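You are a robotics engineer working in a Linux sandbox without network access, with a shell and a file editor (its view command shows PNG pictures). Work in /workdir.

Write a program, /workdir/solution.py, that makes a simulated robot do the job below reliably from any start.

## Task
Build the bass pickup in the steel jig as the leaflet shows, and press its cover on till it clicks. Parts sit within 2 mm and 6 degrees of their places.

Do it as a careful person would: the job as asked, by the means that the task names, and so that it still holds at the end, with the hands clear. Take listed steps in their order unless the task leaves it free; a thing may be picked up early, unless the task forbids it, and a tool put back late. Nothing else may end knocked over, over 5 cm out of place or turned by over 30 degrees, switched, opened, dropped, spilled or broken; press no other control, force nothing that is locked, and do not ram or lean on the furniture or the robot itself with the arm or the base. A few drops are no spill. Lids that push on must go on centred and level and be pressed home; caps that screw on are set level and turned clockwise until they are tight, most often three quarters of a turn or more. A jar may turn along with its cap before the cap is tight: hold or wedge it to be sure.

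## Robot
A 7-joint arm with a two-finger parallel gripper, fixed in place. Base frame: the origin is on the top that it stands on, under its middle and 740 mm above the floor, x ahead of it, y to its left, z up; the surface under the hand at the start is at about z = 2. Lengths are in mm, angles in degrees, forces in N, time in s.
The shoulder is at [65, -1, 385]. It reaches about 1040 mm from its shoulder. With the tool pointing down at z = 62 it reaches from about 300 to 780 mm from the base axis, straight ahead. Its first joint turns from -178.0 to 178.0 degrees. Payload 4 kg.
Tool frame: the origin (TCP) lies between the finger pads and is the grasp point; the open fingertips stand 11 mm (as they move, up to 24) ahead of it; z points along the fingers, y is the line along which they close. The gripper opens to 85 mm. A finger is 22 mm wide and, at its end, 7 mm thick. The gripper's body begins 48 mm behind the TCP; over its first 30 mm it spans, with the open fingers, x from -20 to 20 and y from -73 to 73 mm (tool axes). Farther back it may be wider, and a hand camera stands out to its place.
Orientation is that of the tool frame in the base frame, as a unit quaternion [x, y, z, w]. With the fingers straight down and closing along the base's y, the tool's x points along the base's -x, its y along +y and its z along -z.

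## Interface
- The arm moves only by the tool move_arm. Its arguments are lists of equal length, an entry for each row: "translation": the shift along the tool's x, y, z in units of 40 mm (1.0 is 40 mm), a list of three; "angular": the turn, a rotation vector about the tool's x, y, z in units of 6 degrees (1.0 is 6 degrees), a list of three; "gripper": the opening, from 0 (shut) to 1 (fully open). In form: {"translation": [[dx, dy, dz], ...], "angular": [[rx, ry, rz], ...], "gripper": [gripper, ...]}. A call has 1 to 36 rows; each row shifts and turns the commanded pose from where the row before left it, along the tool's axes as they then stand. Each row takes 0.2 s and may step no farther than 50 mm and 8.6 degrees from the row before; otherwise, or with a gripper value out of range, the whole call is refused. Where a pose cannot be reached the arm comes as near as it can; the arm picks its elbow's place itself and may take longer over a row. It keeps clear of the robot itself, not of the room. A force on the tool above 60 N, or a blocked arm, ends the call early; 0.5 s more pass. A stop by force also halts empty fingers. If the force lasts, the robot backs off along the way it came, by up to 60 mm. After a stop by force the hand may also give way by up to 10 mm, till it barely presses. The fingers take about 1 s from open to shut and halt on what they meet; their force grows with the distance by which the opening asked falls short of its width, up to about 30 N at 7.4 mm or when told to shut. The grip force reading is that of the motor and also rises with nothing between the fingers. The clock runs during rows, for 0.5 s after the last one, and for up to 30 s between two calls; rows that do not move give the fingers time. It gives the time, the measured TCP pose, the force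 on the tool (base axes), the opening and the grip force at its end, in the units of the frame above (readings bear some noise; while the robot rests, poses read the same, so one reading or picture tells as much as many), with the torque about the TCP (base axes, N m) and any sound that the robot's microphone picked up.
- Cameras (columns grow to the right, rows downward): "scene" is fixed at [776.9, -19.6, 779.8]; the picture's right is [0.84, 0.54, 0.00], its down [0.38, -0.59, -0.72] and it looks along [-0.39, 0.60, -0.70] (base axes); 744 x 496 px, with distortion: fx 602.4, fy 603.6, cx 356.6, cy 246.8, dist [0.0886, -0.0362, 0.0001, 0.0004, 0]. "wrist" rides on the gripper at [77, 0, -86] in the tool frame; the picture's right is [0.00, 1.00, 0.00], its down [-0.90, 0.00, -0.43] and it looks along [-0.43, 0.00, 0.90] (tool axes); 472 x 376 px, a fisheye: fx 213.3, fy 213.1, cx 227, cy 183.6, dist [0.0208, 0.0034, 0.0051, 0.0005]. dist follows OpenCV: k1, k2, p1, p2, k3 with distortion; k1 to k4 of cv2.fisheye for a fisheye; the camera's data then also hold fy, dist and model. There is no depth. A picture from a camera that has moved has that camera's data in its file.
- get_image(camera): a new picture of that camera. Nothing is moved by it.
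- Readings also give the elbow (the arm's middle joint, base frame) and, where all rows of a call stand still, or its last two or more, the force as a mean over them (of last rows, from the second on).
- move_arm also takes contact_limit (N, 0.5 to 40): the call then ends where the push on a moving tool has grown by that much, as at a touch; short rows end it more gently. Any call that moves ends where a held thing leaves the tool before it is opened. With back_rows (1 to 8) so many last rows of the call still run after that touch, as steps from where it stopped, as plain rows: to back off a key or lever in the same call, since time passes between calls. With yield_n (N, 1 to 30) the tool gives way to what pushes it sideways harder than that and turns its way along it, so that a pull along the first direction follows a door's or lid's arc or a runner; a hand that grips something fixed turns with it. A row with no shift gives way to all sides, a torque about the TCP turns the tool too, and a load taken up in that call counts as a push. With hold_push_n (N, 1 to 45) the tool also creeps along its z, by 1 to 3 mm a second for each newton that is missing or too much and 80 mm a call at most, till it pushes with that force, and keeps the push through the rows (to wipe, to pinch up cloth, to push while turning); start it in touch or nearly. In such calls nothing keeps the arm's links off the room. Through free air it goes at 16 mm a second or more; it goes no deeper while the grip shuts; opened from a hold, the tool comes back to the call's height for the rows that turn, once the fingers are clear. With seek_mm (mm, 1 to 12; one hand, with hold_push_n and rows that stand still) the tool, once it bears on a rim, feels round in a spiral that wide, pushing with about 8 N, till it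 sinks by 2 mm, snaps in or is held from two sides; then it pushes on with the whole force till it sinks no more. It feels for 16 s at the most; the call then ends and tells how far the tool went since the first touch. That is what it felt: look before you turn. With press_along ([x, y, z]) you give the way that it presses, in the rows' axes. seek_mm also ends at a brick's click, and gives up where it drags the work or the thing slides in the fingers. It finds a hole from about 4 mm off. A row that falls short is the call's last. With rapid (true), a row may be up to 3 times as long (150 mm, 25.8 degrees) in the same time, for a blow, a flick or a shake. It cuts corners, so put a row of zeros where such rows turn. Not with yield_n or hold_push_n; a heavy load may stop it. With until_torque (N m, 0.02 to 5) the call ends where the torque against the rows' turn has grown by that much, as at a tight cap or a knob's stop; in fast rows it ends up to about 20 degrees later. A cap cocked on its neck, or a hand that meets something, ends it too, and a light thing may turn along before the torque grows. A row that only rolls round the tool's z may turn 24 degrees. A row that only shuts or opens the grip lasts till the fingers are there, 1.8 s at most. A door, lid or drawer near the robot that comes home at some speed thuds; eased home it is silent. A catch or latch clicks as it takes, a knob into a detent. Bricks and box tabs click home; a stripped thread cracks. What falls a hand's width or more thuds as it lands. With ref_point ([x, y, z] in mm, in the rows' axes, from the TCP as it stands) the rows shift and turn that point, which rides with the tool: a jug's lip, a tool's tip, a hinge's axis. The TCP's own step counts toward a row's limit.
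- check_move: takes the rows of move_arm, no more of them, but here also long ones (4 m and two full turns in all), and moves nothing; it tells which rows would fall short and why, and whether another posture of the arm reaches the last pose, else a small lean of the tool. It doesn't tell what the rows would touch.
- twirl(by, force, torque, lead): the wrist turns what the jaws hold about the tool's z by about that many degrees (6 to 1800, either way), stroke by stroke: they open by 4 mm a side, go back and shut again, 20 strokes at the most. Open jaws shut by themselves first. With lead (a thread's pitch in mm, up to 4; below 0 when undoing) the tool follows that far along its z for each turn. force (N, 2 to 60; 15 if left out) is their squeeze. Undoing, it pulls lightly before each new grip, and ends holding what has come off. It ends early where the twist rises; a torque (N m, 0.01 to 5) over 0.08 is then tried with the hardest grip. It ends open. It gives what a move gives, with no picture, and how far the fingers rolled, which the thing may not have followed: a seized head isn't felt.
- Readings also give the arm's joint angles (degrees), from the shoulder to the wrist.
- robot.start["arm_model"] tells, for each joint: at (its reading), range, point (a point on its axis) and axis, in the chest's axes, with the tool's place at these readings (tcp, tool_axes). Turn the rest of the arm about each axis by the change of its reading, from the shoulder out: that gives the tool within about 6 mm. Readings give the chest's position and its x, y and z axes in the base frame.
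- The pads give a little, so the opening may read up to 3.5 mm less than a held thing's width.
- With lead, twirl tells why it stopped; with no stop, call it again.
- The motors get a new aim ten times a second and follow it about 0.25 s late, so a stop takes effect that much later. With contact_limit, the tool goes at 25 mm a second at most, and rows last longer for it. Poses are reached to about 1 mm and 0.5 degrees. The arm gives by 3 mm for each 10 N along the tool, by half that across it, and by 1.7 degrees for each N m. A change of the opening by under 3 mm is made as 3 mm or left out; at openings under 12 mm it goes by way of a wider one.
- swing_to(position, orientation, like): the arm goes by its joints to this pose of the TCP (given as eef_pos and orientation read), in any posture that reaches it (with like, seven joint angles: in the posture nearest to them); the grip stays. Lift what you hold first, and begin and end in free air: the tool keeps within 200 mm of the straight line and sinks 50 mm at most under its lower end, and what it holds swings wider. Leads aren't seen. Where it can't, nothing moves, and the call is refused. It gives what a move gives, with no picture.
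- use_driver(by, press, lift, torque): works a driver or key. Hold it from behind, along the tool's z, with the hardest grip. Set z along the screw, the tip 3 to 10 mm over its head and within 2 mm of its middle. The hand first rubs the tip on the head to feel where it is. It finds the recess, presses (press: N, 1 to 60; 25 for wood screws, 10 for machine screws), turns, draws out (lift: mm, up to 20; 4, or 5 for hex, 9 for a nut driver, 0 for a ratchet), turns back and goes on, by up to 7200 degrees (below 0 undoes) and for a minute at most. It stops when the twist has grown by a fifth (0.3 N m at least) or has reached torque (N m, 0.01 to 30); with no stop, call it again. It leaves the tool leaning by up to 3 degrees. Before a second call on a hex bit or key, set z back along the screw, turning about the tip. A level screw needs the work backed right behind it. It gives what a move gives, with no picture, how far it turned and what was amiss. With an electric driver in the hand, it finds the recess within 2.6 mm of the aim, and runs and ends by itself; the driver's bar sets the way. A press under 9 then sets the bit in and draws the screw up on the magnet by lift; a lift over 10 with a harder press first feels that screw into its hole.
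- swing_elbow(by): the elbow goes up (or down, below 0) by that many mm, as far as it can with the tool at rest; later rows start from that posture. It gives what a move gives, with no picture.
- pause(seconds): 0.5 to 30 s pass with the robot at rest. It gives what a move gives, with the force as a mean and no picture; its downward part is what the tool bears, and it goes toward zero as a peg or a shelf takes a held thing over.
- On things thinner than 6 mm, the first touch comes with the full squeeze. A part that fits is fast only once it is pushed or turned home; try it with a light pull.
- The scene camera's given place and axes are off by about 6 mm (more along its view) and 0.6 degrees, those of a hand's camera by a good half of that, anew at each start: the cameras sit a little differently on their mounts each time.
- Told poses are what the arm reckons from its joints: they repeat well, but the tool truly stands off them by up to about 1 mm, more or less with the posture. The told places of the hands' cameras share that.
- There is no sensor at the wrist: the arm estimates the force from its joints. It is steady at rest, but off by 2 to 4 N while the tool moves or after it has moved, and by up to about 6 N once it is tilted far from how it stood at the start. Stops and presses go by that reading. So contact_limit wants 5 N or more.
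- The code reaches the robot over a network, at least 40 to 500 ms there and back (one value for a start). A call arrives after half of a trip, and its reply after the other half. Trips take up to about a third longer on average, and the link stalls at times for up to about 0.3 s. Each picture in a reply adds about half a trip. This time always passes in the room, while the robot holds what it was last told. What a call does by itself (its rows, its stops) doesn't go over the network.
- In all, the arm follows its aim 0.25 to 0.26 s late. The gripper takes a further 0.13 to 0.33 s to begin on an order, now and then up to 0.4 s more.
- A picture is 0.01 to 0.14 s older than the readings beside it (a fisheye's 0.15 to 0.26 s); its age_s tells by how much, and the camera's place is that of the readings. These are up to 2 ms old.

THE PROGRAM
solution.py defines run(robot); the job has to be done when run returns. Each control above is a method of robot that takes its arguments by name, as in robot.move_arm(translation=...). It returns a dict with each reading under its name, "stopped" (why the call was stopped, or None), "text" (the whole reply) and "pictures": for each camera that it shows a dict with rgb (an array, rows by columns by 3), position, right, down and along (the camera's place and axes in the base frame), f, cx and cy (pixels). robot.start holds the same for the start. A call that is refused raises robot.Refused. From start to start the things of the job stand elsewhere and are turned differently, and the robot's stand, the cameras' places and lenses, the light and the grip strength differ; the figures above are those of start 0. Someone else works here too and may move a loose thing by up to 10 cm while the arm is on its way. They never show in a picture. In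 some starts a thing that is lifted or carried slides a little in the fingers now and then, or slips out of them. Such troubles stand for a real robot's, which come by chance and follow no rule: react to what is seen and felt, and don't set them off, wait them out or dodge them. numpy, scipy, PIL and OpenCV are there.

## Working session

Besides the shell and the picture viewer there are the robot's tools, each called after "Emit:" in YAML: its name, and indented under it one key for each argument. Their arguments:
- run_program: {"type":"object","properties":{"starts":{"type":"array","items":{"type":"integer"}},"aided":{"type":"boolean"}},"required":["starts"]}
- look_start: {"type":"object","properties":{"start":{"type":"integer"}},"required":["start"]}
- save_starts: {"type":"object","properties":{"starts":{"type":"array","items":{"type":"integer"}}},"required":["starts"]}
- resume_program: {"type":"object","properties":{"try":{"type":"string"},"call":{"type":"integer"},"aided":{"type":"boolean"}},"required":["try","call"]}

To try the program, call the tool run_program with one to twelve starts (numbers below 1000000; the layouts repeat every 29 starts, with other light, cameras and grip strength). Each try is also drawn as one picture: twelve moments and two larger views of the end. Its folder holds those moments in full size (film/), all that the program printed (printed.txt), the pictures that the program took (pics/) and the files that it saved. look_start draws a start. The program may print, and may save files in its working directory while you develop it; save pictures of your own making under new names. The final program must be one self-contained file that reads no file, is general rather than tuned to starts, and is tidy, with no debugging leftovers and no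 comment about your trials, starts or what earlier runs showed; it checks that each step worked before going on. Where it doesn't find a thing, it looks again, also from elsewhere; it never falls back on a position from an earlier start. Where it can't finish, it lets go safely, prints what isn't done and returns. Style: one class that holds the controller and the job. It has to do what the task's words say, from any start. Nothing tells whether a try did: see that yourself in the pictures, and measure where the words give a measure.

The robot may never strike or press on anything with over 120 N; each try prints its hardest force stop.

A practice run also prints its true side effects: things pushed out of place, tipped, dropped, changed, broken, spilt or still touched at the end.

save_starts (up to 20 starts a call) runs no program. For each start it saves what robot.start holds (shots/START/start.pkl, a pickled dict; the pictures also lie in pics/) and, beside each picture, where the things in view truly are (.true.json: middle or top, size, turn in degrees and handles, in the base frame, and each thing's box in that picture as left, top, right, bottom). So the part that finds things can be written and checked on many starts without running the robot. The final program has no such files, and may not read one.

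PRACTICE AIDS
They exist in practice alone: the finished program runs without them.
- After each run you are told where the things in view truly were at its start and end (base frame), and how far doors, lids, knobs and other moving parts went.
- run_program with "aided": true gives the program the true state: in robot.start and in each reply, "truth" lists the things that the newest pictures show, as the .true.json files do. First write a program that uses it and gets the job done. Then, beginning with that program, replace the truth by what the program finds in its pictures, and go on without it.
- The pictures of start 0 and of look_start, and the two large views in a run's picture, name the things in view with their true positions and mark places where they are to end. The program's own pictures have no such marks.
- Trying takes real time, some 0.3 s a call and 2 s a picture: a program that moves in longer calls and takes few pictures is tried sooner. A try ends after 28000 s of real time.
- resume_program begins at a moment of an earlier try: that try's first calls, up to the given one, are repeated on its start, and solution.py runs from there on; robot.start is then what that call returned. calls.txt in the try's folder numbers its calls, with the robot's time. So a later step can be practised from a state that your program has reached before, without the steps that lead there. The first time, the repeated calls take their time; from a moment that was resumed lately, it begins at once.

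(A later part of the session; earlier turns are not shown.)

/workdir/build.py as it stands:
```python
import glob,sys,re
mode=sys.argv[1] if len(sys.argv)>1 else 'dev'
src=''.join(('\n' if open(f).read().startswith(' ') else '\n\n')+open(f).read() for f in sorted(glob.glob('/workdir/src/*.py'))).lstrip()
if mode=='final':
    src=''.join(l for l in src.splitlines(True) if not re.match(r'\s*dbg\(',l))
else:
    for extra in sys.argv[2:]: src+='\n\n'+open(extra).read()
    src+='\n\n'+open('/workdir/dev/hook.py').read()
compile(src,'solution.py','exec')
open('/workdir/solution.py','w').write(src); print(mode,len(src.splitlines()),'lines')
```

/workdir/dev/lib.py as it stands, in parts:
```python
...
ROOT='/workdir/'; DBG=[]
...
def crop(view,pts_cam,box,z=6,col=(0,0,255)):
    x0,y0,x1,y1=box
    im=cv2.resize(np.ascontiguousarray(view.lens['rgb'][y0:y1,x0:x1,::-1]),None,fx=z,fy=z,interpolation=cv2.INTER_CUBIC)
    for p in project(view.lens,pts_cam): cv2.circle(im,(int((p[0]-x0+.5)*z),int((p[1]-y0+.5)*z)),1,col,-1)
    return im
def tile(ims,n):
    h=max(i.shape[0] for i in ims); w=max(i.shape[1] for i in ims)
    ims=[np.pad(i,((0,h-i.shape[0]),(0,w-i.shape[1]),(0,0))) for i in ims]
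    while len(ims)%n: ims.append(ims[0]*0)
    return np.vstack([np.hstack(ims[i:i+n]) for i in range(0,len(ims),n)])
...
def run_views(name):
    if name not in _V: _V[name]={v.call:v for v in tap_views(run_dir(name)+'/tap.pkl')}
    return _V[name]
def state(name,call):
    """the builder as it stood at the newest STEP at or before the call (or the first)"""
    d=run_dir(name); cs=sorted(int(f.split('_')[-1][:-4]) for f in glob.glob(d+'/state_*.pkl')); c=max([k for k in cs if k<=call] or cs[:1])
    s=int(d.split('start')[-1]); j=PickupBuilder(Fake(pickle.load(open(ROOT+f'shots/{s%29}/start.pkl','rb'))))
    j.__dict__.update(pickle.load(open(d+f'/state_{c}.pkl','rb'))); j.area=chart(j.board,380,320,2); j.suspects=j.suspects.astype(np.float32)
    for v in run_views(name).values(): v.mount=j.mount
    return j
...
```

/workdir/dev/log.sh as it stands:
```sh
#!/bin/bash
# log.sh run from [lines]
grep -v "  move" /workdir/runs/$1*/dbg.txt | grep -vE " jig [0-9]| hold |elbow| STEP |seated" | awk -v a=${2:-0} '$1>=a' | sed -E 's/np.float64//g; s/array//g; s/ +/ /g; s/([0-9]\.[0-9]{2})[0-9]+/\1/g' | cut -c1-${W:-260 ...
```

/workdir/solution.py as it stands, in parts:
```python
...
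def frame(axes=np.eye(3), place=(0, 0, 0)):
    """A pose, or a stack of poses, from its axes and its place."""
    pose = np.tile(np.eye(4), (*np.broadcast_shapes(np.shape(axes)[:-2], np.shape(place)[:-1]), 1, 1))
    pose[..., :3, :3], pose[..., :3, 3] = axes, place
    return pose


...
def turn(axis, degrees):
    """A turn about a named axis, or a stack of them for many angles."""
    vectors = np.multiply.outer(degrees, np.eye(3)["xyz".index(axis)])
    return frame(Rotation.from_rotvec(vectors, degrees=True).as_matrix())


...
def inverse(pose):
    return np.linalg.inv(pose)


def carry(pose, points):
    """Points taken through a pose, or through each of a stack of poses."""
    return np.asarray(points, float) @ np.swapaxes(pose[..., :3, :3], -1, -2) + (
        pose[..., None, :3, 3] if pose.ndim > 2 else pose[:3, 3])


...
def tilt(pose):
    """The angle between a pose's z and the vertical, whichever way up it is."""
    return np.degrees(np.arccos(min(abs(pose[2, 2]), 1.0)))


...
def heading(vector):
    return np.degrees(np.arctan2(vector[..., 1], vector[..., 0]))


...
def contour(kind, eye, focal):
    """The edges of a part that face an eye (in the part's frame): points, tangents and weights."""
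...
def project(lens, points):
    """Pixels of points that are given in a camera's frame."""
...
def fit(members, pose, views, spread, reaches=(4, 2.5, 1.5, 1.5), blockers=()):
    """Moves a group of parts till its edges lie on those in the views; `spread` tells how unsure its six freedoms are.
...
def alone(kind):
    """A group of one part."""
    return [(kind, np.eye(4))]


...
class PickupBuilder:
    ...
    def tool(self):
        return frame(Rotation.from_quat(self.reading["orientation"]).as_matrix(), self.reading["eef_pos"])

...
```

Emit:
run_program:
  starts: [233,167,180,162,165,169,175,178,184,185,152,155]
  aided: false

```text
start 233: the program ran to its end; ended at 514 s after 244 calls; force stops 0; side effects: none; picture: runs/038_start233/film.png
truly, at the start (base frame, mm): pickup jig middle [345.0, 480.0, 23.0], turned 90.0 degrees; bar magnet middle [245.0, 315.0, 21.0], turned 90.0 degrees; base plate middle [233.0, 480.0, 24.0], turned 90.0 degrees; wound coil middle [438.0, 659.0, 16.0], turned 46.0 degrees; wound coil middle [444.0, 438.0, 14.0], turned 68.0 degrees; pole piece middle [254.0, 385.0, 20.0], turned -66.0 degrees; pole piece middle [455.0, 281.0, 12.0], turned 13.0 degrees; pole piece middle [445.0, 317.0, 7.0], turned 90.0 degrees; pole piece middle [292.0, 330.0, 20.0], turned -1.0 degrees; pole piece middle [314.0, 599.0, 20.0], turned -79.0 degrees; pole piece middle [300.0, 626.0, 20.0], turned -150.0 degrees; pole piece middle [392.0, 284.0, 20.0], turned -9.0 degrees; pole piece middle [355.0, 224.0, 12.0], turned 62.0 degrees; bass pickup cover middle [193.0, 614.0, 17.0], turned 139.0 degrees; blue job board middle [315.0, 480.0, 10.0], turned 90.0 degrees; polish bottle middle [380.0, 180.0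, 52.0], turned 90.0 degrees
truly, at the end (base frame, mm): pickup jig middle [345.0, 480.0, 23.0], turned 90.0 degrees; base plate middle [345.0, 480.0, 34.0], turned 90.0 degrees; pole piece middle [356.0, 452.0, 38.0], turned -75.0 degrees; pole piece middle [355.0, 471.0, 38.0], turned 76.0 degrees; pole piece middle [334.0, 509.0, 38.0], turned 104.0 degrees; pole piece middle [334.0, 452.0, 38.0], turned -41.0 degrees; pole piece middle [356.0, 490.0, 38.0], turned -41.0 degrees; pole piece middle [334.0, 471.0, 38.0], turned -169.0 degrees; pole piece middle [334.0, 490.0, 38.0], turned -42.0 degrees; pole piece middle [355.0, 509.0, 38.0], turned 29.0 degrees; bass pickup cover middle [345.0, 480.0, 38.0], turned 90.0 degrees; blue job board middle [315.0, 480.0, 10.0], turned 90.0 degrees; polish bottle middle [380.0, 180.0, 52.0], turned 90.0 degrees; fret oil bottle middle [449.0, 180.0, 43.0], turned 90.0 degrees; pick tin middle [372.0, 105.0, 30.0], turned 90.0 degrees; orange duster middle [230.0, 118.0, 22.0], its own corners [[181.0, 86.0, 1.0], [155.0, 158.0, 3.0], [275.0, 88.0, 31.0], [295.0, 45.0, 1.0]], 20% lying open
The pickup is built and its cover has clicked.

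start 167: the program ran to its end; ended at 415 s after 231 calls; force stops 0; side effects: none; picture: runs/038_start167/film.png
truly, at the start (base frame, mm): pickup jig middle [422.0, 573.0, 23.0], turned -2.0 degrees; bar magnet middle [295.0, 365.0, 21.0], turned 90.0 degrees; base plate middle [234.0, 460.0, 15.0], turned -3.0 degrees; wound coil middle [487.0, 672.0, 16.0], turned -46.0 degrees; wound coil middle [378.0, 730.0, 17.0], turned -61.0 degrees; pole piece middle [338.0, 425.0, 20.0], turned -124.0 degrees; pole piece middle [298.0, 279.0, 12.0], turned 107.0 degrees; pole piece middle [331.0, 725.0, 20.0], turned 174.0 degrees; pole piece middle [359.0, 634.0, 20.0], turned -43.0 degrees; pole piece middle [478.0, 400.0, 20.0], turned 128.0 degrees; pole piece middle [477.0, 501.0, 20.0], turned 126.0 degrees; pole piece middle [350.0, 275.0, 12.0], turned -86.0 degrees; pole piece middle [313.0, 651.0, 20.0], turned -52.0 degrees; bass pickup cover middle [273.0, 578.0, 18.0], turned 11.0 degrees; fret oil bottle middle [499.0, 230.0, 43.0], turned 90.0 degrees; polish bottle middle [430.0, 230.0, 52.0], turned 90.0 degrees
truly, at the end (base frame, mm): pickup jig middle [422.0, 573.0, 23.0], turned -2.0 degrees; base plate middle [422.0, 573.0, 34.0], turned -2.0 degrees; pole piece middle [432.0, 584.0, 38.0], turned 174.0 degrees; pole piece middle [431.0, 563.0, 38.0], turned 161.0 degrees; pole piece middle [450.0, 562.0, 38.0], turned 161.0 degrees; pole piece middle [394.0, 585.0, 38.0], turned -131.0 degrees; pole piece middle [451.0, 583.0, 38.0], turned 128.0 degrees; pole piece middle [413.0, 585.0, 38.0], turned 71.0 degrees; pole piece middle [393.0, 564.0, 38.0], turned -60.0 degrees; pole piece middle [412.0, 563.0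, 38.0], turned -72.0 degrees; bass pickup cover middle [422.0, 573.0, 38.0], turned -1.0 degrees; blue job board middle [365.0, 530.0, 10.0], turned 90.0 degrees; polish bottle middle [430.0, 230.0, 52.0], turned 90.0 degrees; fret oil bottle middle [499.0, 230.0, 43.0], turned 90.0 degrees; maple caddy middle [365.0, 908.0, 13.0], turned 90.0 degrees; pick tin middle [422.0, 155.0, 30.0], turned 90.0 degrees
The pickup is built and its cover has clicked.

start 180: the program ran to its end; ended at 421 s after 236 calls; force stops 0; side effects: none; picture: runs/038_start180/film.png
truly, at the start (base frame, mm): pickup jig middle [395.0, 480.0, 23.0], turned 90.0 degrees; bar magnet middle [295.0, 315.0, 21.0], turned 90.0 degrees; base plate middle [421.0, 274.0, 22.0], turned -89.0 degrees; wound coil middle [476.0, 592.0, 17.0], turned -166.0 degrees; wound coil middle [406.0, 667.0, 17.0], turned -142.0 degrees; pole piece middle [386.0, 353.0, 20.0], turned 2.0 degrees; pole piece middle [226.0, 396.0, 12.0], turned -146.0 degrees; pole piece middle [255.0, 257.0, 20.0], turned -163.0 degrees; pole piece middle [461.0, 466.0, 20.0], turned 112.0 degrees; pole piece middle [227.0, 482.0, 12.0], turned 106.0 degrees; pole piece middle [361.0, 361.0, 20.0], turned -143.0 degrees; pole piece middle [503.0, 439.0, 12.0], turned 119.0 degrees; pole piece middle [297.0, 382.0, 20.0], turned 4.0 degrees; bass pickup cover middle [279.0, 639.0, 18.0], turned -178.0 degrees; leaflet middle [-103.0, 575.0, 133.0], turned 78.0 degrees; blue job board middle [365.0, 480.0, 10.0], turned 90.0 degrees
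truly, at the end (base frame, mm): pickup jig middle [395.0, 480.0, 23.0], turned 90.0 degrees; base plate middle [396.0, 480.0, 34.0], turned -90.0 degrees; pole piece middle [385.0, 509.0, 38.0], turned 11.0 degrees; pole piece middle [407.0, 490.0, 38.0], turned -112.0 degrees; pole piece middle [385.0, 471.0, 38.0], turned 180.0 degrees; pole piece middle [385.0, 490.0, 38.0], turned 97.0 degrees; pole piece middle [385.0, 452.0, 38.0], turned 60.0 degrees; pole piece middle [407.0, 509.0, 38.0], turned -75.0 degrees; pole piece middle [406.0, 471.0, 38.0], turned 164.0 degrees; pole piece middle [407.0, 452.0, 38.0], turned 12.0 degrees; bass pickup cover middle [396.0, 480.0, 38.0], turned -89.0 degrees; blue job board middle [365.0, 480.0, 10.0], turned 90.0 degrees; polish bottle middle [430.0, 180.0, 52.0], turned 90.0 degrees; fret oil bottle middle [499.0, 180.0, 43.0], turned 90.0 degrees; pick tin middle [422.0, 105.0, 30.0], turned 90.0 degrees; orange duster middle [280.0, 118.0, 22.0], its own corners [[231.0, 86.0, 1.0], [205.0, 158.0, 3.0], [325.0, 88.0, 31.0], [345.0, 45.0, 1.0]], 20% lying open
The pickup is built and its cover has clicked.

start 162: the program ran to its end; ended at 521 s after 287 calls; force stops 0; side effects: none; picture: runs/038_start162/film.png
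truly, at the start (base frame, mm): pickup jig middle [689.0, 60.0, 23.0], turned 45.0 degrees; bar magnet middle [502.0, 14.0, 21.0], turned 45.0 degrees; base plate middle [641.0, 223.0, 18.0], turned -81.0 degrees; wound coil middle [833.0, 62.0, 14.0], turned -156.0 degrees; wound coil middle [884.0, 165.0, 17.0], turned -97.0 degrees; pole piece middle [693.0, -79.0, 7.0], turned -134.0 degrees; pole piece middle [793.0, 10.0, 12.0], turned -134.0 degrees; pole piece middle [545.0, -9.0, 20.0], turned -160.0 degrees; pole piece middle [561.0, -136.0, 20.0], turned -125.0 degrees; pole piece middle [530.0, -59.0, 20.0], turned 113.0 degrees; pole piece middle [728.0, 175.0, 20.0], turned -123.0 degrees; pole piece middle [737.0, -42.0, 12.0], turned -46.0 degrees; pole piece middle [489.0, -89.0, 7.0], turned -45.0 degrees; bass pickup cover middle [794.0, 230.0, 18.0], turned 154.0 degrees; polish bottle middle [502.0, -177.0, 52.0], turned 45.0 degrees; fret oil bottle middle [551.0, -226.0, 43.0], turned 45.0 degrees
truly, at the end (base frame, mm): pickup jig middle [690.0, 60.0, 23.0], turned 45.0 degrees; base plate middle [690.0, 60.0, 34.0], turned -135.0 degrees; pole piece middle [719.0, 73.0, 38.0], turned 168.0 degrees; pole piece middle [678.0, 32.0, 38.0], turned -141.0 degrees; pole piece middle [676.0, 61.0, 38.0], turned -164.0 degrees; pole piece middle [705.0, 59.0, 38.0], turned -122.0 degrees; pole piece middle [690.0, 74.0, 38.0], turned 146.0 degrees; pole piece middle [692.0, 46.0, 38.0], turned -104.0 degrees; pole piece middle [663.0, 48.0, 38.0], turned -74.0 degrees; pole piece middle [703.0, 88.0, 38.0], turned 114.0 degrees; bass pickup cover middle [690.0, 60.0, 38.0], turned -135.0 degrees; blue job board middle [668.0, 81.0, 10.0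], turned 45.0 degrees; polish bottle middle [502.0, -177.0, 52.0], turned 45.0 degrees; fret oil bottle middle [551.0, -226.0, 43.0], turned 45.0 degrees; pick tin middle [443.0, -224.0, 30.0], turned 45.0 degrees; orange duster middle [352.0, -115.0, 22.0], its own corners [[295.0, -103.0, 1.0], [327.0, -33.0, 3.0], [363.0, -167.0, 31.0], [346.0, -212.0, 1.0]], 20% lying open
The pickup is built and its cover has clicked.

start 165: the program ran to its end; ended at 711 s after 353 calls; force stops 0; side effects: none; picture: runs/038_start165/film.png
truly, at the start (base frame, mm): pickup jig middle [413.0, 604.0, 23.0], turned 46.0 degrees; bar magnet middle [245.0, 415.0, 21.0], turned 90.0 degrees; base plate middle [192.0, 628.0, 19.0], turned -177.0 degrees; wound coil middle [400.0, 745.0, 17.0], turned 90.0 degrees; wound coil middle [308.0, 728.0, 17.0], turned 23.0 degrees; pole piece middle [288.0, 474.0, 20.0], turned -26.0 degrees; pole piece middle [202.0, 521.0, 20.0], turned -3.0 degrees; pole piece middle [453.0, 429.0, 12.0], turned -170.0 degrees; pole piece middle [222.0, 323.0, 12.0], turned 46.0 degrees; pole piece middle [184.0, 567.0, 12.0], turned -32.0 degrees; pole piece middle [402.0, 332.0, 7.0], turned -180.0 degrees; pole piece middle [211.0, 419.0, 20.0], turned 97.0 degrees; pole piece middle [334.0, 330.0, 7.0], turned 180.0 degrees; bass pickup cover middle [176.0, 731.0, 15.0], turned 110.0 degrees; leaflet middle [-124.0, 712.0, 133.0], turned 83.0 degrees; blue job board middle [315.0, 580.0, 10.0], turned 90.0 degrees
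truly, at the end (base frame, mm): pickup jig middle [413.0, 604.0, 23.0], turned 46.0 degrees; base plate middle [414.0, 605.0, 34.0], turned 46.0 degrees; pole piece middle [429.0, 604.0, 38.0], turned 4.0 degrees; pole piece middle [400.0, 606.0, 38.0], turned -27.0 degrees; pole piece middle [413.0, 620.0, 38.0], turned -178.0 degrees; pole piece middle [416.0, 591.0, 38.0], turned -169.0 degrees; pole piece middle [426.0, 633.0, 38.0], turned -41.0 degrees; pole piece middle [387.0, 592.0, 38.0], turned 147.0 degrees; pole piece middle [441.0, 618.0, 38.0], turned -151.0 degrees; pole piece middle [402.0, 577.0, 38.0], turned 171.0 degrees; bass pickup cover middle [414.0, 605.0, 38.0], turned 46.0 degrees; blue job board middle [315.0, 580.0, 10.0], turned 90.0 degrees; polish bottle middle [380.0, 280.0, 52.0], turned 90.0 degrees; fret oil bottle middle [449.0, 280.0, 43.0], turned 90.0 degrees; maple caddy middle [315.0, 958.0, 13.0], turned 90.0 degrees; pick tin middle [372.0, 205.0, 30.0], turned 90.0 degrees
Setback: stopped in row 12: the held thing left the tool; the commanded pose is now the measured one.
A magnet lies amiss and has to be taken up again.
Setback: stopped in row 12: the held thing left the tool; the commanded pose is now the measured one.
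A pole lies amiss and has to be taken up again.
The pickup is built and its cover has clicked.

start 169: the program ran to its end; ended at 402 s after 229 calls; force stops 0; side effects: none; picture: runs/038_start169/film.png
truly, at the start (base frame, mm): pickup jig middle [345.0, 530.0, 23.0], turned 90.0 degrees; bar magnet middle [245.0, 365.0, 21.0], turned 90.0 degrees; base plate middle [178.0, 511.0, 18.0], turned -23.0 degrees; wound coil middle [441.0, 555.0, 15.0], turned 140.0 degrees; wound coil middle [183.0, 639.0, 14.0], turned 165.0 degrees; pole piece middle [240.0, 289.0, 12.0], turned 37.0 degrees; pole piece middle [412.0, 444.0, 20.0], turned -18.0 degrees; pole piece middle [354.0, 284.0, 12.0], turned -124.0 degrees; pole piece middle [254.0, 446.0, 20.0], turned 8.0 degrees; pole piece middle [224.0, 577.0, 20.0], turned -73.0 degrees; pole piece middle [290.0, 430.0, 20.0], turned -142.0 degrees; pole piece middle [180.0, 356.0, 12.0], turned -113.0 degrees; pole piece middle [323.0, 415.0, 20.0], turned -6.0 degrees; bass pickup cover middle [389.0, 711.0, 18.0], turned 82.0 degrees; polish bottle middle [380.0, 230.0, 52.0], turned 90.0 degrees; orange duster middle [230.0, 168.0, 22.0], its own corners [[181.0, 136.0, 1.0], [155.0, 208.0, 3.0], [275.0, 138.0, 31.0], [295.0, 95.0, 1.0]], 20% lying open
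truly, at the end (base frame, mm): pickup jig middle [345.0, 531.0, 23.0], turned 90.0 degrees; base plate middle [345.0, 531.0, 34.0], turned -90.0 degrees; pole piece middle [356.0, 522.0, 38.0], turned 38.0 degrees; pole piece middle [356.0, 541.0, 38.0], turned 20.0 degrees; pole piece middle [356.0, 560.0, 38.0], turned -104.0 degrees; pole piece middle [335.0, 503.0, 38.0], turned -37.0 degrees; pole piece middle [335.0, 560.0, 38.0], turned -67.0 degrees; pole piece middle [335.0, 541.0, 38.0], turned -129.0 degrees; pole piece middle [356.0, 503.0, 38.0], turned -103.0 degrees; pole piece middle [335.0, 522.0, 38.0], turned 22.0 degrees; bass pickup cover middle [345.0, 531.0, 38.0], turned 90.0 degrees; blue job board middle [315.0, 530.0, 10.0], turned 90.0 degrees; polish bottle middle [380.0, 230.0, 52.0], turned 90.0 degrees; fret oil bottle middle [449.0, 230.0, 43.0], turned 90.0 degrees; pick tin middle [372.0, 155.0, 30.0], turned 90.0 degrees; orange duster middle [230.0, 168.0, 22.0], its own corners [[181.0, 136.0, 1.0], [155.0, 208.0, 3.0], [275.0, 138.0, 31.0], [295.0, 95.0, 1.0]], 20% lying open
The pickup is built and its cover has clicked.

start 175: the program ran to its end; ended at 429 s after 248 calls; force stops 0; side effects: none; picture: runs/038_start175/film.png
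truly, at the start (base frame, mm): pickup jig middle [345.0, 480.0, 23.0], turned 90.0 degrees; bar magnet middle [245.0, 315.0, 21.0], turned 90.0 degrees; base plate middle [233.0, 480.0, 24.0], turned 90.0 degrees; wound coil middle [438.0, 659.0, 16.0], turned 46.0 degrees; wound coil middle [444.0, 438.0, 14.0], turned 68.0 degrees; pole piece middle [254.0, 385.0, 20.0], turned -66.0 degrees; pole piece middle [455.0, 281.0, 12.0], turned 13.0 degrees; pole piece middle [445.0, 317.0, 7.0], turned 90.0 degrees; pole piece middle [292.0, 330.0, 20.0], turned -1.0 degrees; pole piece middle [314.0, 599.0, 20.0], turned -79.0 degrees; pole piece middle [300.0, 626.0, 20.0], turned -150.0 degrees; pole piece middle [392.0, 284.0, 20.0], turned -9.0 degrees; pole piece middle [355.0, 224.0, 12.0], turned 62.0 degrees; bass pickup cover middle [193.0, 614.0, 17.0], turned 139.0 degrees; wax jar middle [449.0, 105.0, 25.0], turned 90.0 degrees; fret oil bottle middle [449.0, 180.0, 43.0], turned 90.0 degrees
truly, at the end (base frame, mm): pickup jig middle [345.0, 480.0, 23.0], turned 90.0 degrees; base plate middle [345.0, 481.0, 34.0], turned 90.0 degrees; pole piece middle [356.0, 471.0, 38.0], turned -37.0 degrees; pole piece middle [334.0, 452.0, 38.0], turned 1.0 degrees; pole piece middle [335.0, 509.0, 38.0], turned 74.0 degrees; pole piece middle [356.0, 452.0, 38.0], turned 16.0 degrees; pole piece middle [334.0, 471.0, 38.0], turned -94.0 degrees; pole piece middle [356.0, 490.0, 38.0], turned -135.0 degrees; pole piece middle [334.0, 490.0, 38.0], turned -19.0 degrees; pole piece middle [356.0, 509.0, 38.0], turned 29.0 degrees; bass pickup cover middle [345.0, 481.0, 38.0], turned 89.0 degrees; blue job board middle [315.0, 480.0, 10.0], turned 90.0 degrees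; polish bottle middle [380.0, 180.0, 52.0], turned 90.0 degrees; fret oil bottle middle [449.0, 180.0, 43.0], turned 90.0 degrees; pick tin middle [372.0, 105.0, 30.0], turned 90.0 degrees; maple caddy middle [315.0, 858.0, 13.0], turned 90.0 degrees
The pickup is built and its cover has clicked.

start 178: the program ran to its end; ended at 512 s after 269 calls; force stops 0; side effects: none; picture: runs/038_start178/film.png
truly, at the start (base frame, mm): pickup jig middle [529.0, 472.0, 23.0], turned -24.0 degrees; bar magnet middle [345.0, 265.0, 21.0], turned 90.0 degrees; base plate middle [362.0, 470.0, 23.0], turned 176.0 degrees; wound coil middle [526.0, 635.0, 17.0], turned 14.0 degrees; wound coil middle [410.0, 659.0, 17.0], turned -168.0 degrees; pole piece middle [284.0, 182.0, 12.0], turned 5.0 degrees; pole piece middle [499.0, 357.0, 20.0], turned 167.0 degrees; pole piece middle [543.0, 215.0, 12.0], turned -71.0 degrees; pole piece middle [447.0, 378.0, 20.0], turned 135.0 degrees; pole piece middle [403.0, 296.0, 20.0], turned -101.0 degrees; pole piece middle [531.0, 350.0, 20.0], turned -135.0 degrees; pole piece middle [434.0, 286.0, 20.0], turned 105.0 degrees; pole piece middle [315.0, 565.0, 20.0], turned 122.0 degrees; bass pickup cover middle [296.0, 623.0, 18.0], turned -163.0 degrees; polish bottle middle [480.0, 130.0, 52.0], turned 90.0 degrees; fret oil bottle middle [549.0, 130.0, 43.0], turned 90.0 degrees
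truly, at the end (base frame, mm): pickup jig middle [529.0, 473.0, 23.0], turned -24.0 degrees; base plate middle [530.0, 473.0, 34.0], turned 156.0 degrees; pole piece middle [499.0, 474.0, 38.0], turned 18.0 degrees; pole piece middle [543.0, 479.0, 38.0], turned -170.0 degrees; pole piece middle [534.0, 459.0, 38.0], turned -143.0 degrees; pole piece middle [551.0, 451.0, 38.0], turned 82.0 degrees; pole piece middle [517.0, 467.0, 38.0], turned -161.0 degrees; pole piece middle [560.0, 471.0, 38.0], turned -110.0 degrees; pole piece middle [525.0, 486.0, 38.0], turned 137.0 degrees; pole piece middle [508.0, 494.0, 38.0], turned 107.0 degrees; bass pickup cover middle [530.0, 473.0, 38.0], turned 155.0 degrees; blue job board middle [415.0, 430.0, 10.0], turned 90.0 degrees; fret oil bottle middle [549.0, 130.0, 43.0], turned 90.0 degrees; polish bottle middle [480.0, 130.0, 52.0], turned 90.0 degrees; maple caddy middle [415.0, 808.0, 13.0], turned 90.0 degrees; wax jar middle [549.0, 55.0, 25.0], turned 90.0 degrees
The pickup is built and its cover has clicked.

start 184: the program ran to its end; ended at 456 s after 244 calls; force stops 0; side effects: none; picture: runs/038_start184/film.png
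truly, at the start (base frame, mm): pickup jig middle [445.0, 480.0, 23.0], turned 90.0 degrees; bar magnet middle [345.0, 315.0, 21.0], turned 90.0 degrees; base plate middle [288.0, 527.0, 19.0], turned 158.0 degrees; wound coil middle [522.0, 650.0, 17.0], turned -57.0 degrees; wound coil middle [302.0, 690.0, 17.0], turned -114.0 degrees; pole piece middle [554.0, 356.0, 12.0], turned -97.0 degrees; pole piece middle [546.0, 499.0, 7.0], turned -91.0 degrees; pole piece middle [447.0, 324.0, 20.0], turned -24.0 degrees; pole piece middle [520.0, 432.0, 20.0], turned -145.0 degrees; pole piece middle [543.0, 303.0, 12.0], turned -8.0 degrees; pole piece middle [317.0, 390.0, 20.0], turned 163.0 degrees; pole piece middle [378.0, 553.0, 20.0], turned -104.0 degrees; pole piece middle [407.0, 265.0, 20.0], turned -158.0 degrees; bass pickup cover middle [438.0, 663.0, 18.0], turned -106.0 degrees; blue job board middle [415.0, 480.0, 10.0], turned 90.0 degrees; polish bottle middle [480.0, 180.0, 52.0], turned 90.0 degrees
truly, at the end (base frame, mm): pickup jig middle [445.0, 480.0, 23.0], turned 90.0 degrees; base plate middle [446.0, 481.0, 34.0], turned 90.0 degrees; pole piece middle [435.0, 471.0, 38.0], turned -97.0 degrees; pole piece middle [435.0, 509.0, 38.0], turned -72.0 degrees; pole piece middle [435.0, 490.0, 38.0], turned -25.0 degrees; pole piece middle [456.0, 471.0, 38.0], turned -105.0 degrees; pole piece middle [456.0, 490.0, 38.0], turned 45.0 degrees; pole piece middle [456.0, 452.0, 38.0], turned 150.0 degrees; pole piece middle [435.0, 452.0, 38.0], turned -134.0 degrees; pole piece middle [457.0, 509.0, 38.0], turned -109.0 degrees; bass pickup cover middle [446.0, 481.0, 38.0], turned -91.0 degrees; blue job board middle [415.0, 480.0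, 10.0], turned 90.0 degrees; polish bottle middle [480.0, 180.0, 52.0], turned 90.0 degrees; fret oil bottle middle [549.0, 180.0, 43.0], turned 90.0 degrees; pick tin middle [472.0, 105.0, 30.0], turned 90.0 degrees; orange duster middle [330.0, 118.0, 22.0], its own corners [[281.0, 86.0, 1.0], [255.0, 158.0, 3.0], [375.0, 88.0, 31.0], [395.0, 45.0, 1.0]], 20% lying open
The pickup is built and its cover has clicked.

start 185: the program ran to its end; ended at 636 s after 313 calls; force stops 0; side effects: none; picture: runs/038_start185/film.png
truly, at the start (base frame, mm): pickup jig middle [466.0, 462.0, 23.0], turned -3.0 degrees; bar magnet middle [295.0, 365.0, 21.0], turned 90.0 degrees; base plate middle [246.0, 524.0, 18.0], turned 84.0 degrees; wound coil middle [478.0, 733.0, 17.0], turned 43.0 degrees; wound coil middle [395.0, 695.0, 17.0], turned 90.0 degrees; pole piece middle [456.0, 572.0, 20.0], turned -112.0 degrees; pole piece middle [427.0, 549.0, 20.0], turned -150.0 degrees; pole piece middle [339.0, 388.0, 20.0], turned -85.0 degrees; pole piece middle [500.0, 542.0, 12.0], turned 19.0 degrees; pole piece middle [234.0, 430.0, 7.0], turned 90.0 degrees; pole piece middle [235.0, 370.0, 7.0], turned -90.0 degrees; pole piece middle [334.0, 437.0, 20.0], turned 133.0 degrees; pole piece middle [451.0, 317.0, 21.0], turned 92.0 degrees; bass pickup cover middle [304.0, 629.0, 18.0], turned 4.0 degrees; fret oil bottle middle [499.0, 230.0, 43.0], turned 90.0 degrees; polish bottle middle [430.0, 230.0, 52.0], turned 90.0 degrees
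truly, at the end (base frame, mm): pickup jig middle [467.0, 463.0, 23.0], turned -2.0 degrees; base plate middle [467.0, 463.0, 34.0], turned -2.0 degrees; pole piece middle [478.0, 473.0, 38.0], turned -171.0 degrees; pole piece middle [458.0, 475.0, 38.0], turned 142.0 degrees; pole piece middle [496.0, 473.0, 38.0], turned -96.0 degrees; pole piece middle [496.0, 451.0, 38.0], turned 50.0 degrees; pole piece middle [439.0, 475.0, 38.0], turned -35.0 degrees; pole piece middle [439.0, 454.0, 38.0], turned -161.0 degrees; pole piece middle [477.0, 452.0, 38.0], turned 120.0 degrees; pole piece middle [458.0, 453.0, 38.0], turned 58.0 degrees; bass pickup cover middle [467.0, 463.0, 38.0], turned -3.0 degrees; blue job board middle [365.0, 530.0, 10.0], turned 90.0 degrees; polish bottle middle [430.0, 230.0, 52.0], turned 90.0 degrees; fret oil bottle middle [499.0, 230.0, 43.0], turned 90.0 degrees; wax jar middle [499.0, 155.0, 25.0], turned 90.0 degrees; pick tin middle [422.0, 155.0, 30.0], turned 90.0 degrees
Setback: the pole would not go in.
The pickup is built and its cover has clicked.

start 152: the program ran to its end; ended at 636 s after 358 calls; force stops 0; side effects: none; picture: runs/038_start152/film.png
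truly, at the start (base frame, mm): pickup jig middle [435.0, 418.0, 23.0], turned 78.0 degrees; bar magnet middle [245.0, 265.0, 21.0], turned 90.0 degrees; base plate middle [210.0, 414.0, 21.0], turned -11.0 degrees; wound coil middle [446.0, 643.0, 12.0], turned 90.0 degrees; wound coil middle [188.0, 571.0, 14.0], turned 105.0 degrees; pole piece middle [427.0, 306.0, 20.0], turned -39.0 degrees; pole piece middle [231.0, 196.0, 20.0], turned -64.0 degrees; pole piece middle [390.0, 535.0, 20.0], turned 59.0 degrees; pole piece middle [369.0, 171.0, 12.0], turned 67.0 degrees; pole piece middle [302.0, 303.0, 20.0], turned 157.0 degrees; pole piece middle [209.0, 329.0, 20.0], turned -114.0 degrees; pole piece middle [177.0, 326.0, 12.0], turned -121.0 degrees; pole piece middle [177.0, 493.0, 12.0], turned 134.0 degrees; bass pickup cover middle [326.0, 611.0, 18.0], turned 86.0 degrees; leaflet middle [-66.0, 448.0, 133.0], turned 91.0 degrees; blue job board middle [315.0, 430.0, 10.0], turned 90.0 degrees
truly, at the end (base frame, mm): pickup jig middle [437.0, 418.0, 23.0], turned 79.0 degrees; base plate middle [439.0, 418.0, 33.0], turned 79.0 degrees; pole piece middle [428.0, 411.0, 39.0], turned -171.0 degrees; pole piece middle [435.0, 448.0, 38.0], turned 3.0 degrees; pole piece middle [449.0, 407.0, 36.0], turned 17.0 degrees; pole piece middle [445.0, 388.0, 36.0], turned -76.0 degrees; pole piece middle [424.0, 392.0, 39.0], turned 168.0 degrees; pole piece middle [456.0, 444.0, 35.0], turned -29.0 degrees; pole piece middle [452.0, 425.0, 35.0], turned 122.0 degrees; pole piece middle [431.0, 430.0, 38.0], turned 122.0 degrees; bass pickup cover middle [440.0, 418.0, 38.0], turned 79.0 degrees; blue job board middle [315.0, 430.0, 10.0], turned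 90.0 degrees; fret oil bottle middle [449.0, 130.0, 43.0], turned 90.0 degrees; polish bottle middle [380.0, 130.0, 52.0], turned 90.0 degrees; wax jar middle [449.0, 55.0, 25.0], turned 90.0 degrees; pick tin middle [372.0, 55.0, 30.0], turned 90.0 degrees
Setback: stopped in row 4: the held thing left the tool; the commanded pose is now the measured one.
A pole lies amiss and has to be taken up again.
Setback: stopped in row 3: the held thing left the tool; the commanded pose is now the measured one.
The pickup is built and its cover has clicked.

start 155: the program ran to its end; ended at 459 s after 259 calls; force stops 0; side effects: none; picture: runs/038_start155/film.png
truly, at the start (base frame, mm): pickup jig middle [445.0, 480.0, 23.0], turned 90.0 degrees; bar magnet middle [345.0, 315.0, 21.0], turned 90.0 degrees; base plate middle [288.0, 527.0, 19.0], turned 158.0 degrees; wound coil middle [522.0, 650.0, 17.0], turned -57.0 degrees; wound coil middle [302.0, 690.0, 17.0], turned -114.0 degrees; pole piece middle [554.0, 356.0, 12.0], turned -97.0 degrees; pole piece middle [546.0, 499.0, 7.0], turned -91.0 degrees; pole piece middle [447.0, 324.0, 20.0], turned -24.0 degrees; pole piece middle [520.0, 432.0, 20.0], turned -145.0 degrees; pole piece middle [543.0, 303.0, 12.0], turned -8.0 degrees; pole piece middle [317.0, 390.0, 20.0], turned 163.0 degrees; pole piece middle [378.0, 553.0, 20.0], turned -104.0 degrees; pole piece middle [407.0, 265.0, 20.0], turned -158.0 degrees; bass pickup cover middle [438.0, 663.0, 18.0], turned -106.0 degrees; leaflet middle [-40.0, 584.0, 133.0], turned 80.0 degrees
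truly, at the end (base frame, mm): pickup jig middle [445.0, 480.0, 23.0], turned 90.0 degrees; base plate middle [445.0, 481.0, 34.0], turned 90.0 degrees; pole piece middle [435.0, 471.0, 38.0], turned -97.0 degrees; pole piece middle [435.0, 509.0, 38.0], turned -75.0 degrees; pole piece middle [435.0, 490.0, 38.0], turned -29.0 degrees; pole piece middle [456.0, 452.0, 38.0], turned -150.0 degrees; pole piece middle [435.0, 452.0, 38.0], turned -19.0 degrees; pole piece middle [456.0, 472.0, 38.0], turned -167.0 degrees; pole piece middle [457.0, 491.0, 38.0], turned -75.0 degrees; pole piece middle [457.0, 509.0, 38.0], turned -106.0 degrees; bass pickup cover middle [445.0, 481.0, 38.0], turned -90.0 degrees; blue job board middle [415.0, 480.0, 10.0], turned 90.0 degrees; polish bottle middle [480.0, 180.0, 52.0], turned 90.0 degrees; fret oil bottle middle [549.0, 180.0, 43.0], turned 90.0 degrees; pick tin middle [472.0, 105.0, 30.0], turned 90.0 degrees; orange duster middle [330.0, 118.0, 22.0], its own corners [[281.0, 86.0, 1.0], [255.0, 158.0, 3.0], [375.0, 88.0, 31.0], [395.0, 45.0, 1.0]], 20% lying open
The pickup is built and its cover has clicked.
```

```bash
cd /workdir; rm -rf tmp/src_v10; cp -r src tmp/src_v10; python build.py final >/dev/null; cp solution.py tmp/final_v10.py; W=200 dev/log.sh 038_start185 100 200 | grep -B12 -A8 SETBACK; cd dev; cat > t_tmp.py <<'E'
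from lib import *
np.set_printoptions(precision=1,suppress=True,linewidth=200)
ims=[]
for name,c in (('036_start214',177),('034_start185',214)):
    V=run_views(name); j=state(name,c); p=min([p for p in j.loose if p.kind=='pole'],key=lambda p:np.linalg.norm(p.pose[:3,3]-[451,317,21])); print(p.pose[:3,3],tilt(p.pose),p.merit,p.score)
    sv=[V[k] for k in sorted(V)[:6]]
    for views in (sv,[V[c]]):
        res=[]
        for lean in (0,15,28):
            for b in range(0,360,45) if lean else [0]:
                st=frame(place=p.pose[:3,3])@turn('z',b)@turn('y',lean)
                pose,s=fit(alone('pole'),st,views,(3,3,.7,3,3,.01),(3,2,1.5,1.5)); res.append((round(s,2),round(tilt(pose)),round(heading(pose[:,2])),pose[:3,3],pose))
        print(' vertical',res[0][:4]); res.sort(key=lambda r:-r[0]); print(' best',[r[:4] for r in res[:3]])
    v=V[c]
    for pose in (p.pose,res[0][4]):
        tc=inverse(v.tool@v.mount)@pose; pts=carry(tc,contour('pole',inverse(tc)[:3,3],213)[0]); cc=project(v.lens,pts).mean(axis=0).astype(int)
        ims.append(crop(v,pts,(cc[0]-25,cc[1]-25,cc[0]+25,cc[1]+25),7))
cv2.imwrite(ROOT+'tmp/a.png',tile(ims,4))
E
python t_tmp.py
```

```text
155 grasp [ 0. 0. -26.1 0. -0. 75. ] 22.5 9
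163 seat pole drop 4.3 gap 2.7 [ 0.33 -0.16 2.67 -0.09 -0.27 0.38]
166 felt -1.2 -0.0
169 sighted pole 0.53 [ 0.63 -0.43 0.03 -1.61 -3.29 0.01]
169 grasp [ 0. 0. -26.1 0. -0. 105. ] 22.5 15
177 seat pole drop 8.8 gap 13.3 [ 0.53 0.51 13.29 0.15 -0.12 -0.02]
181 seat pole drop 8.8 gap 13.3 [ 0.08 0.1 13.29 0.14 -0.1 0. ]
185 seat pole drop 8.8 gap 13.5 [ 1.84 -0.08 13.54 0.11 -0.08 0.01]
189 seat pole drop 8.8 gap 13.6 [-0.32 -0.13 13.63 0.08 -0.06 -0.01]
193 seat pole drop 8.7 gap 13.3 [ 0.44 1.15 13.28 0.05 -0.04 -0.06]
197 seat pole drop 8.8 gap 13.7 [-0.09 -0.46 13.65 0.03 -0.01 0.02]
198 park [440.19 545.54 45.88] (([-0., -0., 0.]), (45.01)) 0.0
202 SETBACK the pole would not go in
221 survey cover 304,629,18 t0 0.76; pole 442,549,19 t2 0.54; lying pole 233,431,6 t0 0.63; lying pole 234,371,7 t0 0.61;
224 sighted pole 0.63 [ 0.06 0.24 -0.04 1.44 -1.27 -0. ]
224 grasp [ -0. 0. -26.1 -0. -0. 75. ] 22.5 14
232 seat pole drop 9.3 gap 13.0 [-0.12 0.08 13. -0.08 -0.03 0.21]
236 seat pole drop 9.3 gap 7.7 [ 0.09 0.06 7.73 -0.12 -0.03 0.23]
239 felt -1.1 0.1
242 sighted lying pole 0.56 [-2.45 1.12 0.49 -0. 0.1 0.58]
242 grasp [ 15.09 -0. -21.07 0. -45. -0. ] 22.5 4
[450.8 318.5  19.5] 9.628925057333419 0.3301934766938615 0.569615728299515
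 vertical (np.float64(0.58), 2, -101, array([450.3, 319.4,  19.5]))
 best [(np.float64(0.7), 17, -86, array([450.9, 317.8,  20.2])), (np.float64(0.67), 27, -88, array([450.6, 318.8,  20.2])), (np.float64(0.65), 17, -62, array([451.5, 317.3,  19.3]))]
 vertical (np.float64(0.52), 3, -42, array([450.7, 316.3,  19.6]))
 best [(np.float64(0.62), 28, -87, array([450.8, 318.3,  19.3])), (np.float64(0.6), 14, -51, array([450.4, 316.8,  19.3])), (np.float64(0.58), 14, -81, array([450.8, 317.1,  19.1]))]
[451.5 316.4  20.4] 3.164612265682328 0.36685736750290016 0.5850633334295245
 vertical (np.float64(0.58), 4, -77, array([451. , 316.5,  20.5]))
 best [(np.float64(0.64), 15, -128, array([451.8, 316.9,  20.3])), (np.float64(0.64), 18, -78, array([450.6, 318.1,  20.6])), (np.float64(0.63), 27, -83, array([450.2, 318.7,  21.1]))]
 vertical (np.float64(0.48), 2, -49, array([451.5, 316.7,  20.4]))
 best [(np.float64(0.61), 15, -3, array([449.9, 316.1,  20.9])), (np.float64(0.61), 27, -133, array([454.3, 318.7,  22. ])), (np.float64(0.61), 28, -86, array([451.9, 319.5,  21.8]))]
```

View /workdir/tmp/a.png

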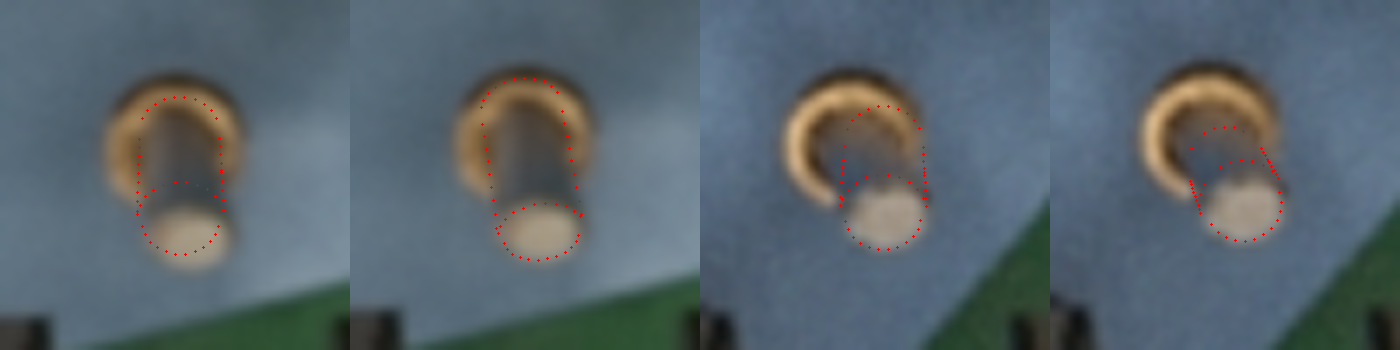

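```bash
cd /workdir; python build.py final; grep -nE "dbg|truth|open\(|pickle|TODO|print\(" solution.py; awk 'length>120' solution.py; grep -c "^class " solution.py; grep -nE "#" solution.py | grep -v "\-\-\-\-" | cut -c1-150; python -m pyflakes solution.py 2>&1 | head; python - <<'E'
import ast,re
s=open('/workdir/solution.py').read(); t=ast.parse(s)
names=[n.name for n in ast.walk(t) if isinstance(n,ast.FunctionDef)]+[x.id for n in t.body if isinstance(n,ast.Assign) for g in n.targets for x in ast.walk(g) if isinstance(x,ast.Name)]
print('unused:',[n for n in names if len(re.findall(r'\b'+n+r'\b',s))<2])
for f in ast.walk(t):
    if isinstance(f,ast.FunctionDef):
        st={n.id for n in ast.walk(f) if isinstance(n,ast.Name) and isinstance(n.ctx,ast.Store)}|{a.arg for a in f.args.args}; ld={n.id for n in ast.walk(f) if isinstance(n,ast.Name) and isinstance(n.ctx,ast.Load)}
        if st-ld-{'_','self'}: print(f.name,st-ld)
E
```

```text
final 1609 lines
533:def footprint(area, look, pose, margin):
684:        overlap = np.mean([*taken[footprint(area, part.look, part.pose, -2)], 0])
686:            taken |= footprint(area, part.look, part.pose, 3)
694:    taken = np.zeros(floor.shape, bool) if jig is None else footprint(area, "jig", jig, 3)
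1168:            taken |= footprint(area, look, pose, 2)
1170:            on_jig = footprint(area, "jig", self.jig, 1)
1517:        print(f"A {part.kind} lies amiss and has to be taken up again.")
1601:                print(f"Setback: {trouble}.")
1605:        print(f"Not fitted: {missing}." if missing else "The pickup is built and its cover has clicked.")
1
203:MOUNT = shift(77, 0, -86) @ turn("y", -25.5) @ turn("z", 90)   # the wrist camera in the tool's frame, as designed
364:FAR = (5, 3, 2, 1.5, 1.5)   # how many pixels away edges are sought, round by round, from a rough pose
556:SURE, PLAIN, DOUBTFUL = 1.0, 0.52, 0.3   # merits of a part that was seen closely, a trusted find, a last resort
629:                if sunk < (20 if kind == "cover" else 7):   # only the hollow cover fits over other things
703:                part.pose = part.pose @ turn("x", 180)   # one that toppled off the board turns its top outward
719:TALL = 60.0   # above this height, a thing may topple
820:GRIPS = {   # how far down its side the fingertips best take a part, the least that will do, and the room under them
921:TOUCH = 7.0                         # N, the push that ends a careful move
922:TOO_HEAVY = 7.0                     # N, more than any loose part weighs
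923:LOOSE_HEIGHT = 22.0                 # how high an unseen part may stand on the board
924:LET_GO = 5.5                        # by how much the fingers open to free a part
925:DRAG = 24.0                         # how far a part is raked out of a corner
926:PRESS_OPENING = 74.0                # sets the fingertips on the cover's ends
927:FELT_HOME, FELT_EMPTY = 1.8, -3.8   # a top is felt lower than this if the part is home, or if it is not there
944:        self.mount = self.board = self.jig = None   # measured poses of the wrist camera, the board and the jig
945:        self.area = self.suspects = None            # a raster of the table, and how high unknown things may stand
947:        self.built = alone("jig")                   # kinds and poses, in the jig's frame, of what is in place
948:        self.missed, self.ghosts = [], []           # tool poses that took nothing, finds that proved false
949:        self.touches = []                           # the heights at which seated parts were felt
python3.13: No module named pyflakes
unused: ['__init__']grep: warning: stray \ before -
grep: warning: stray \ before -
grep: warning: stray \ before -
```

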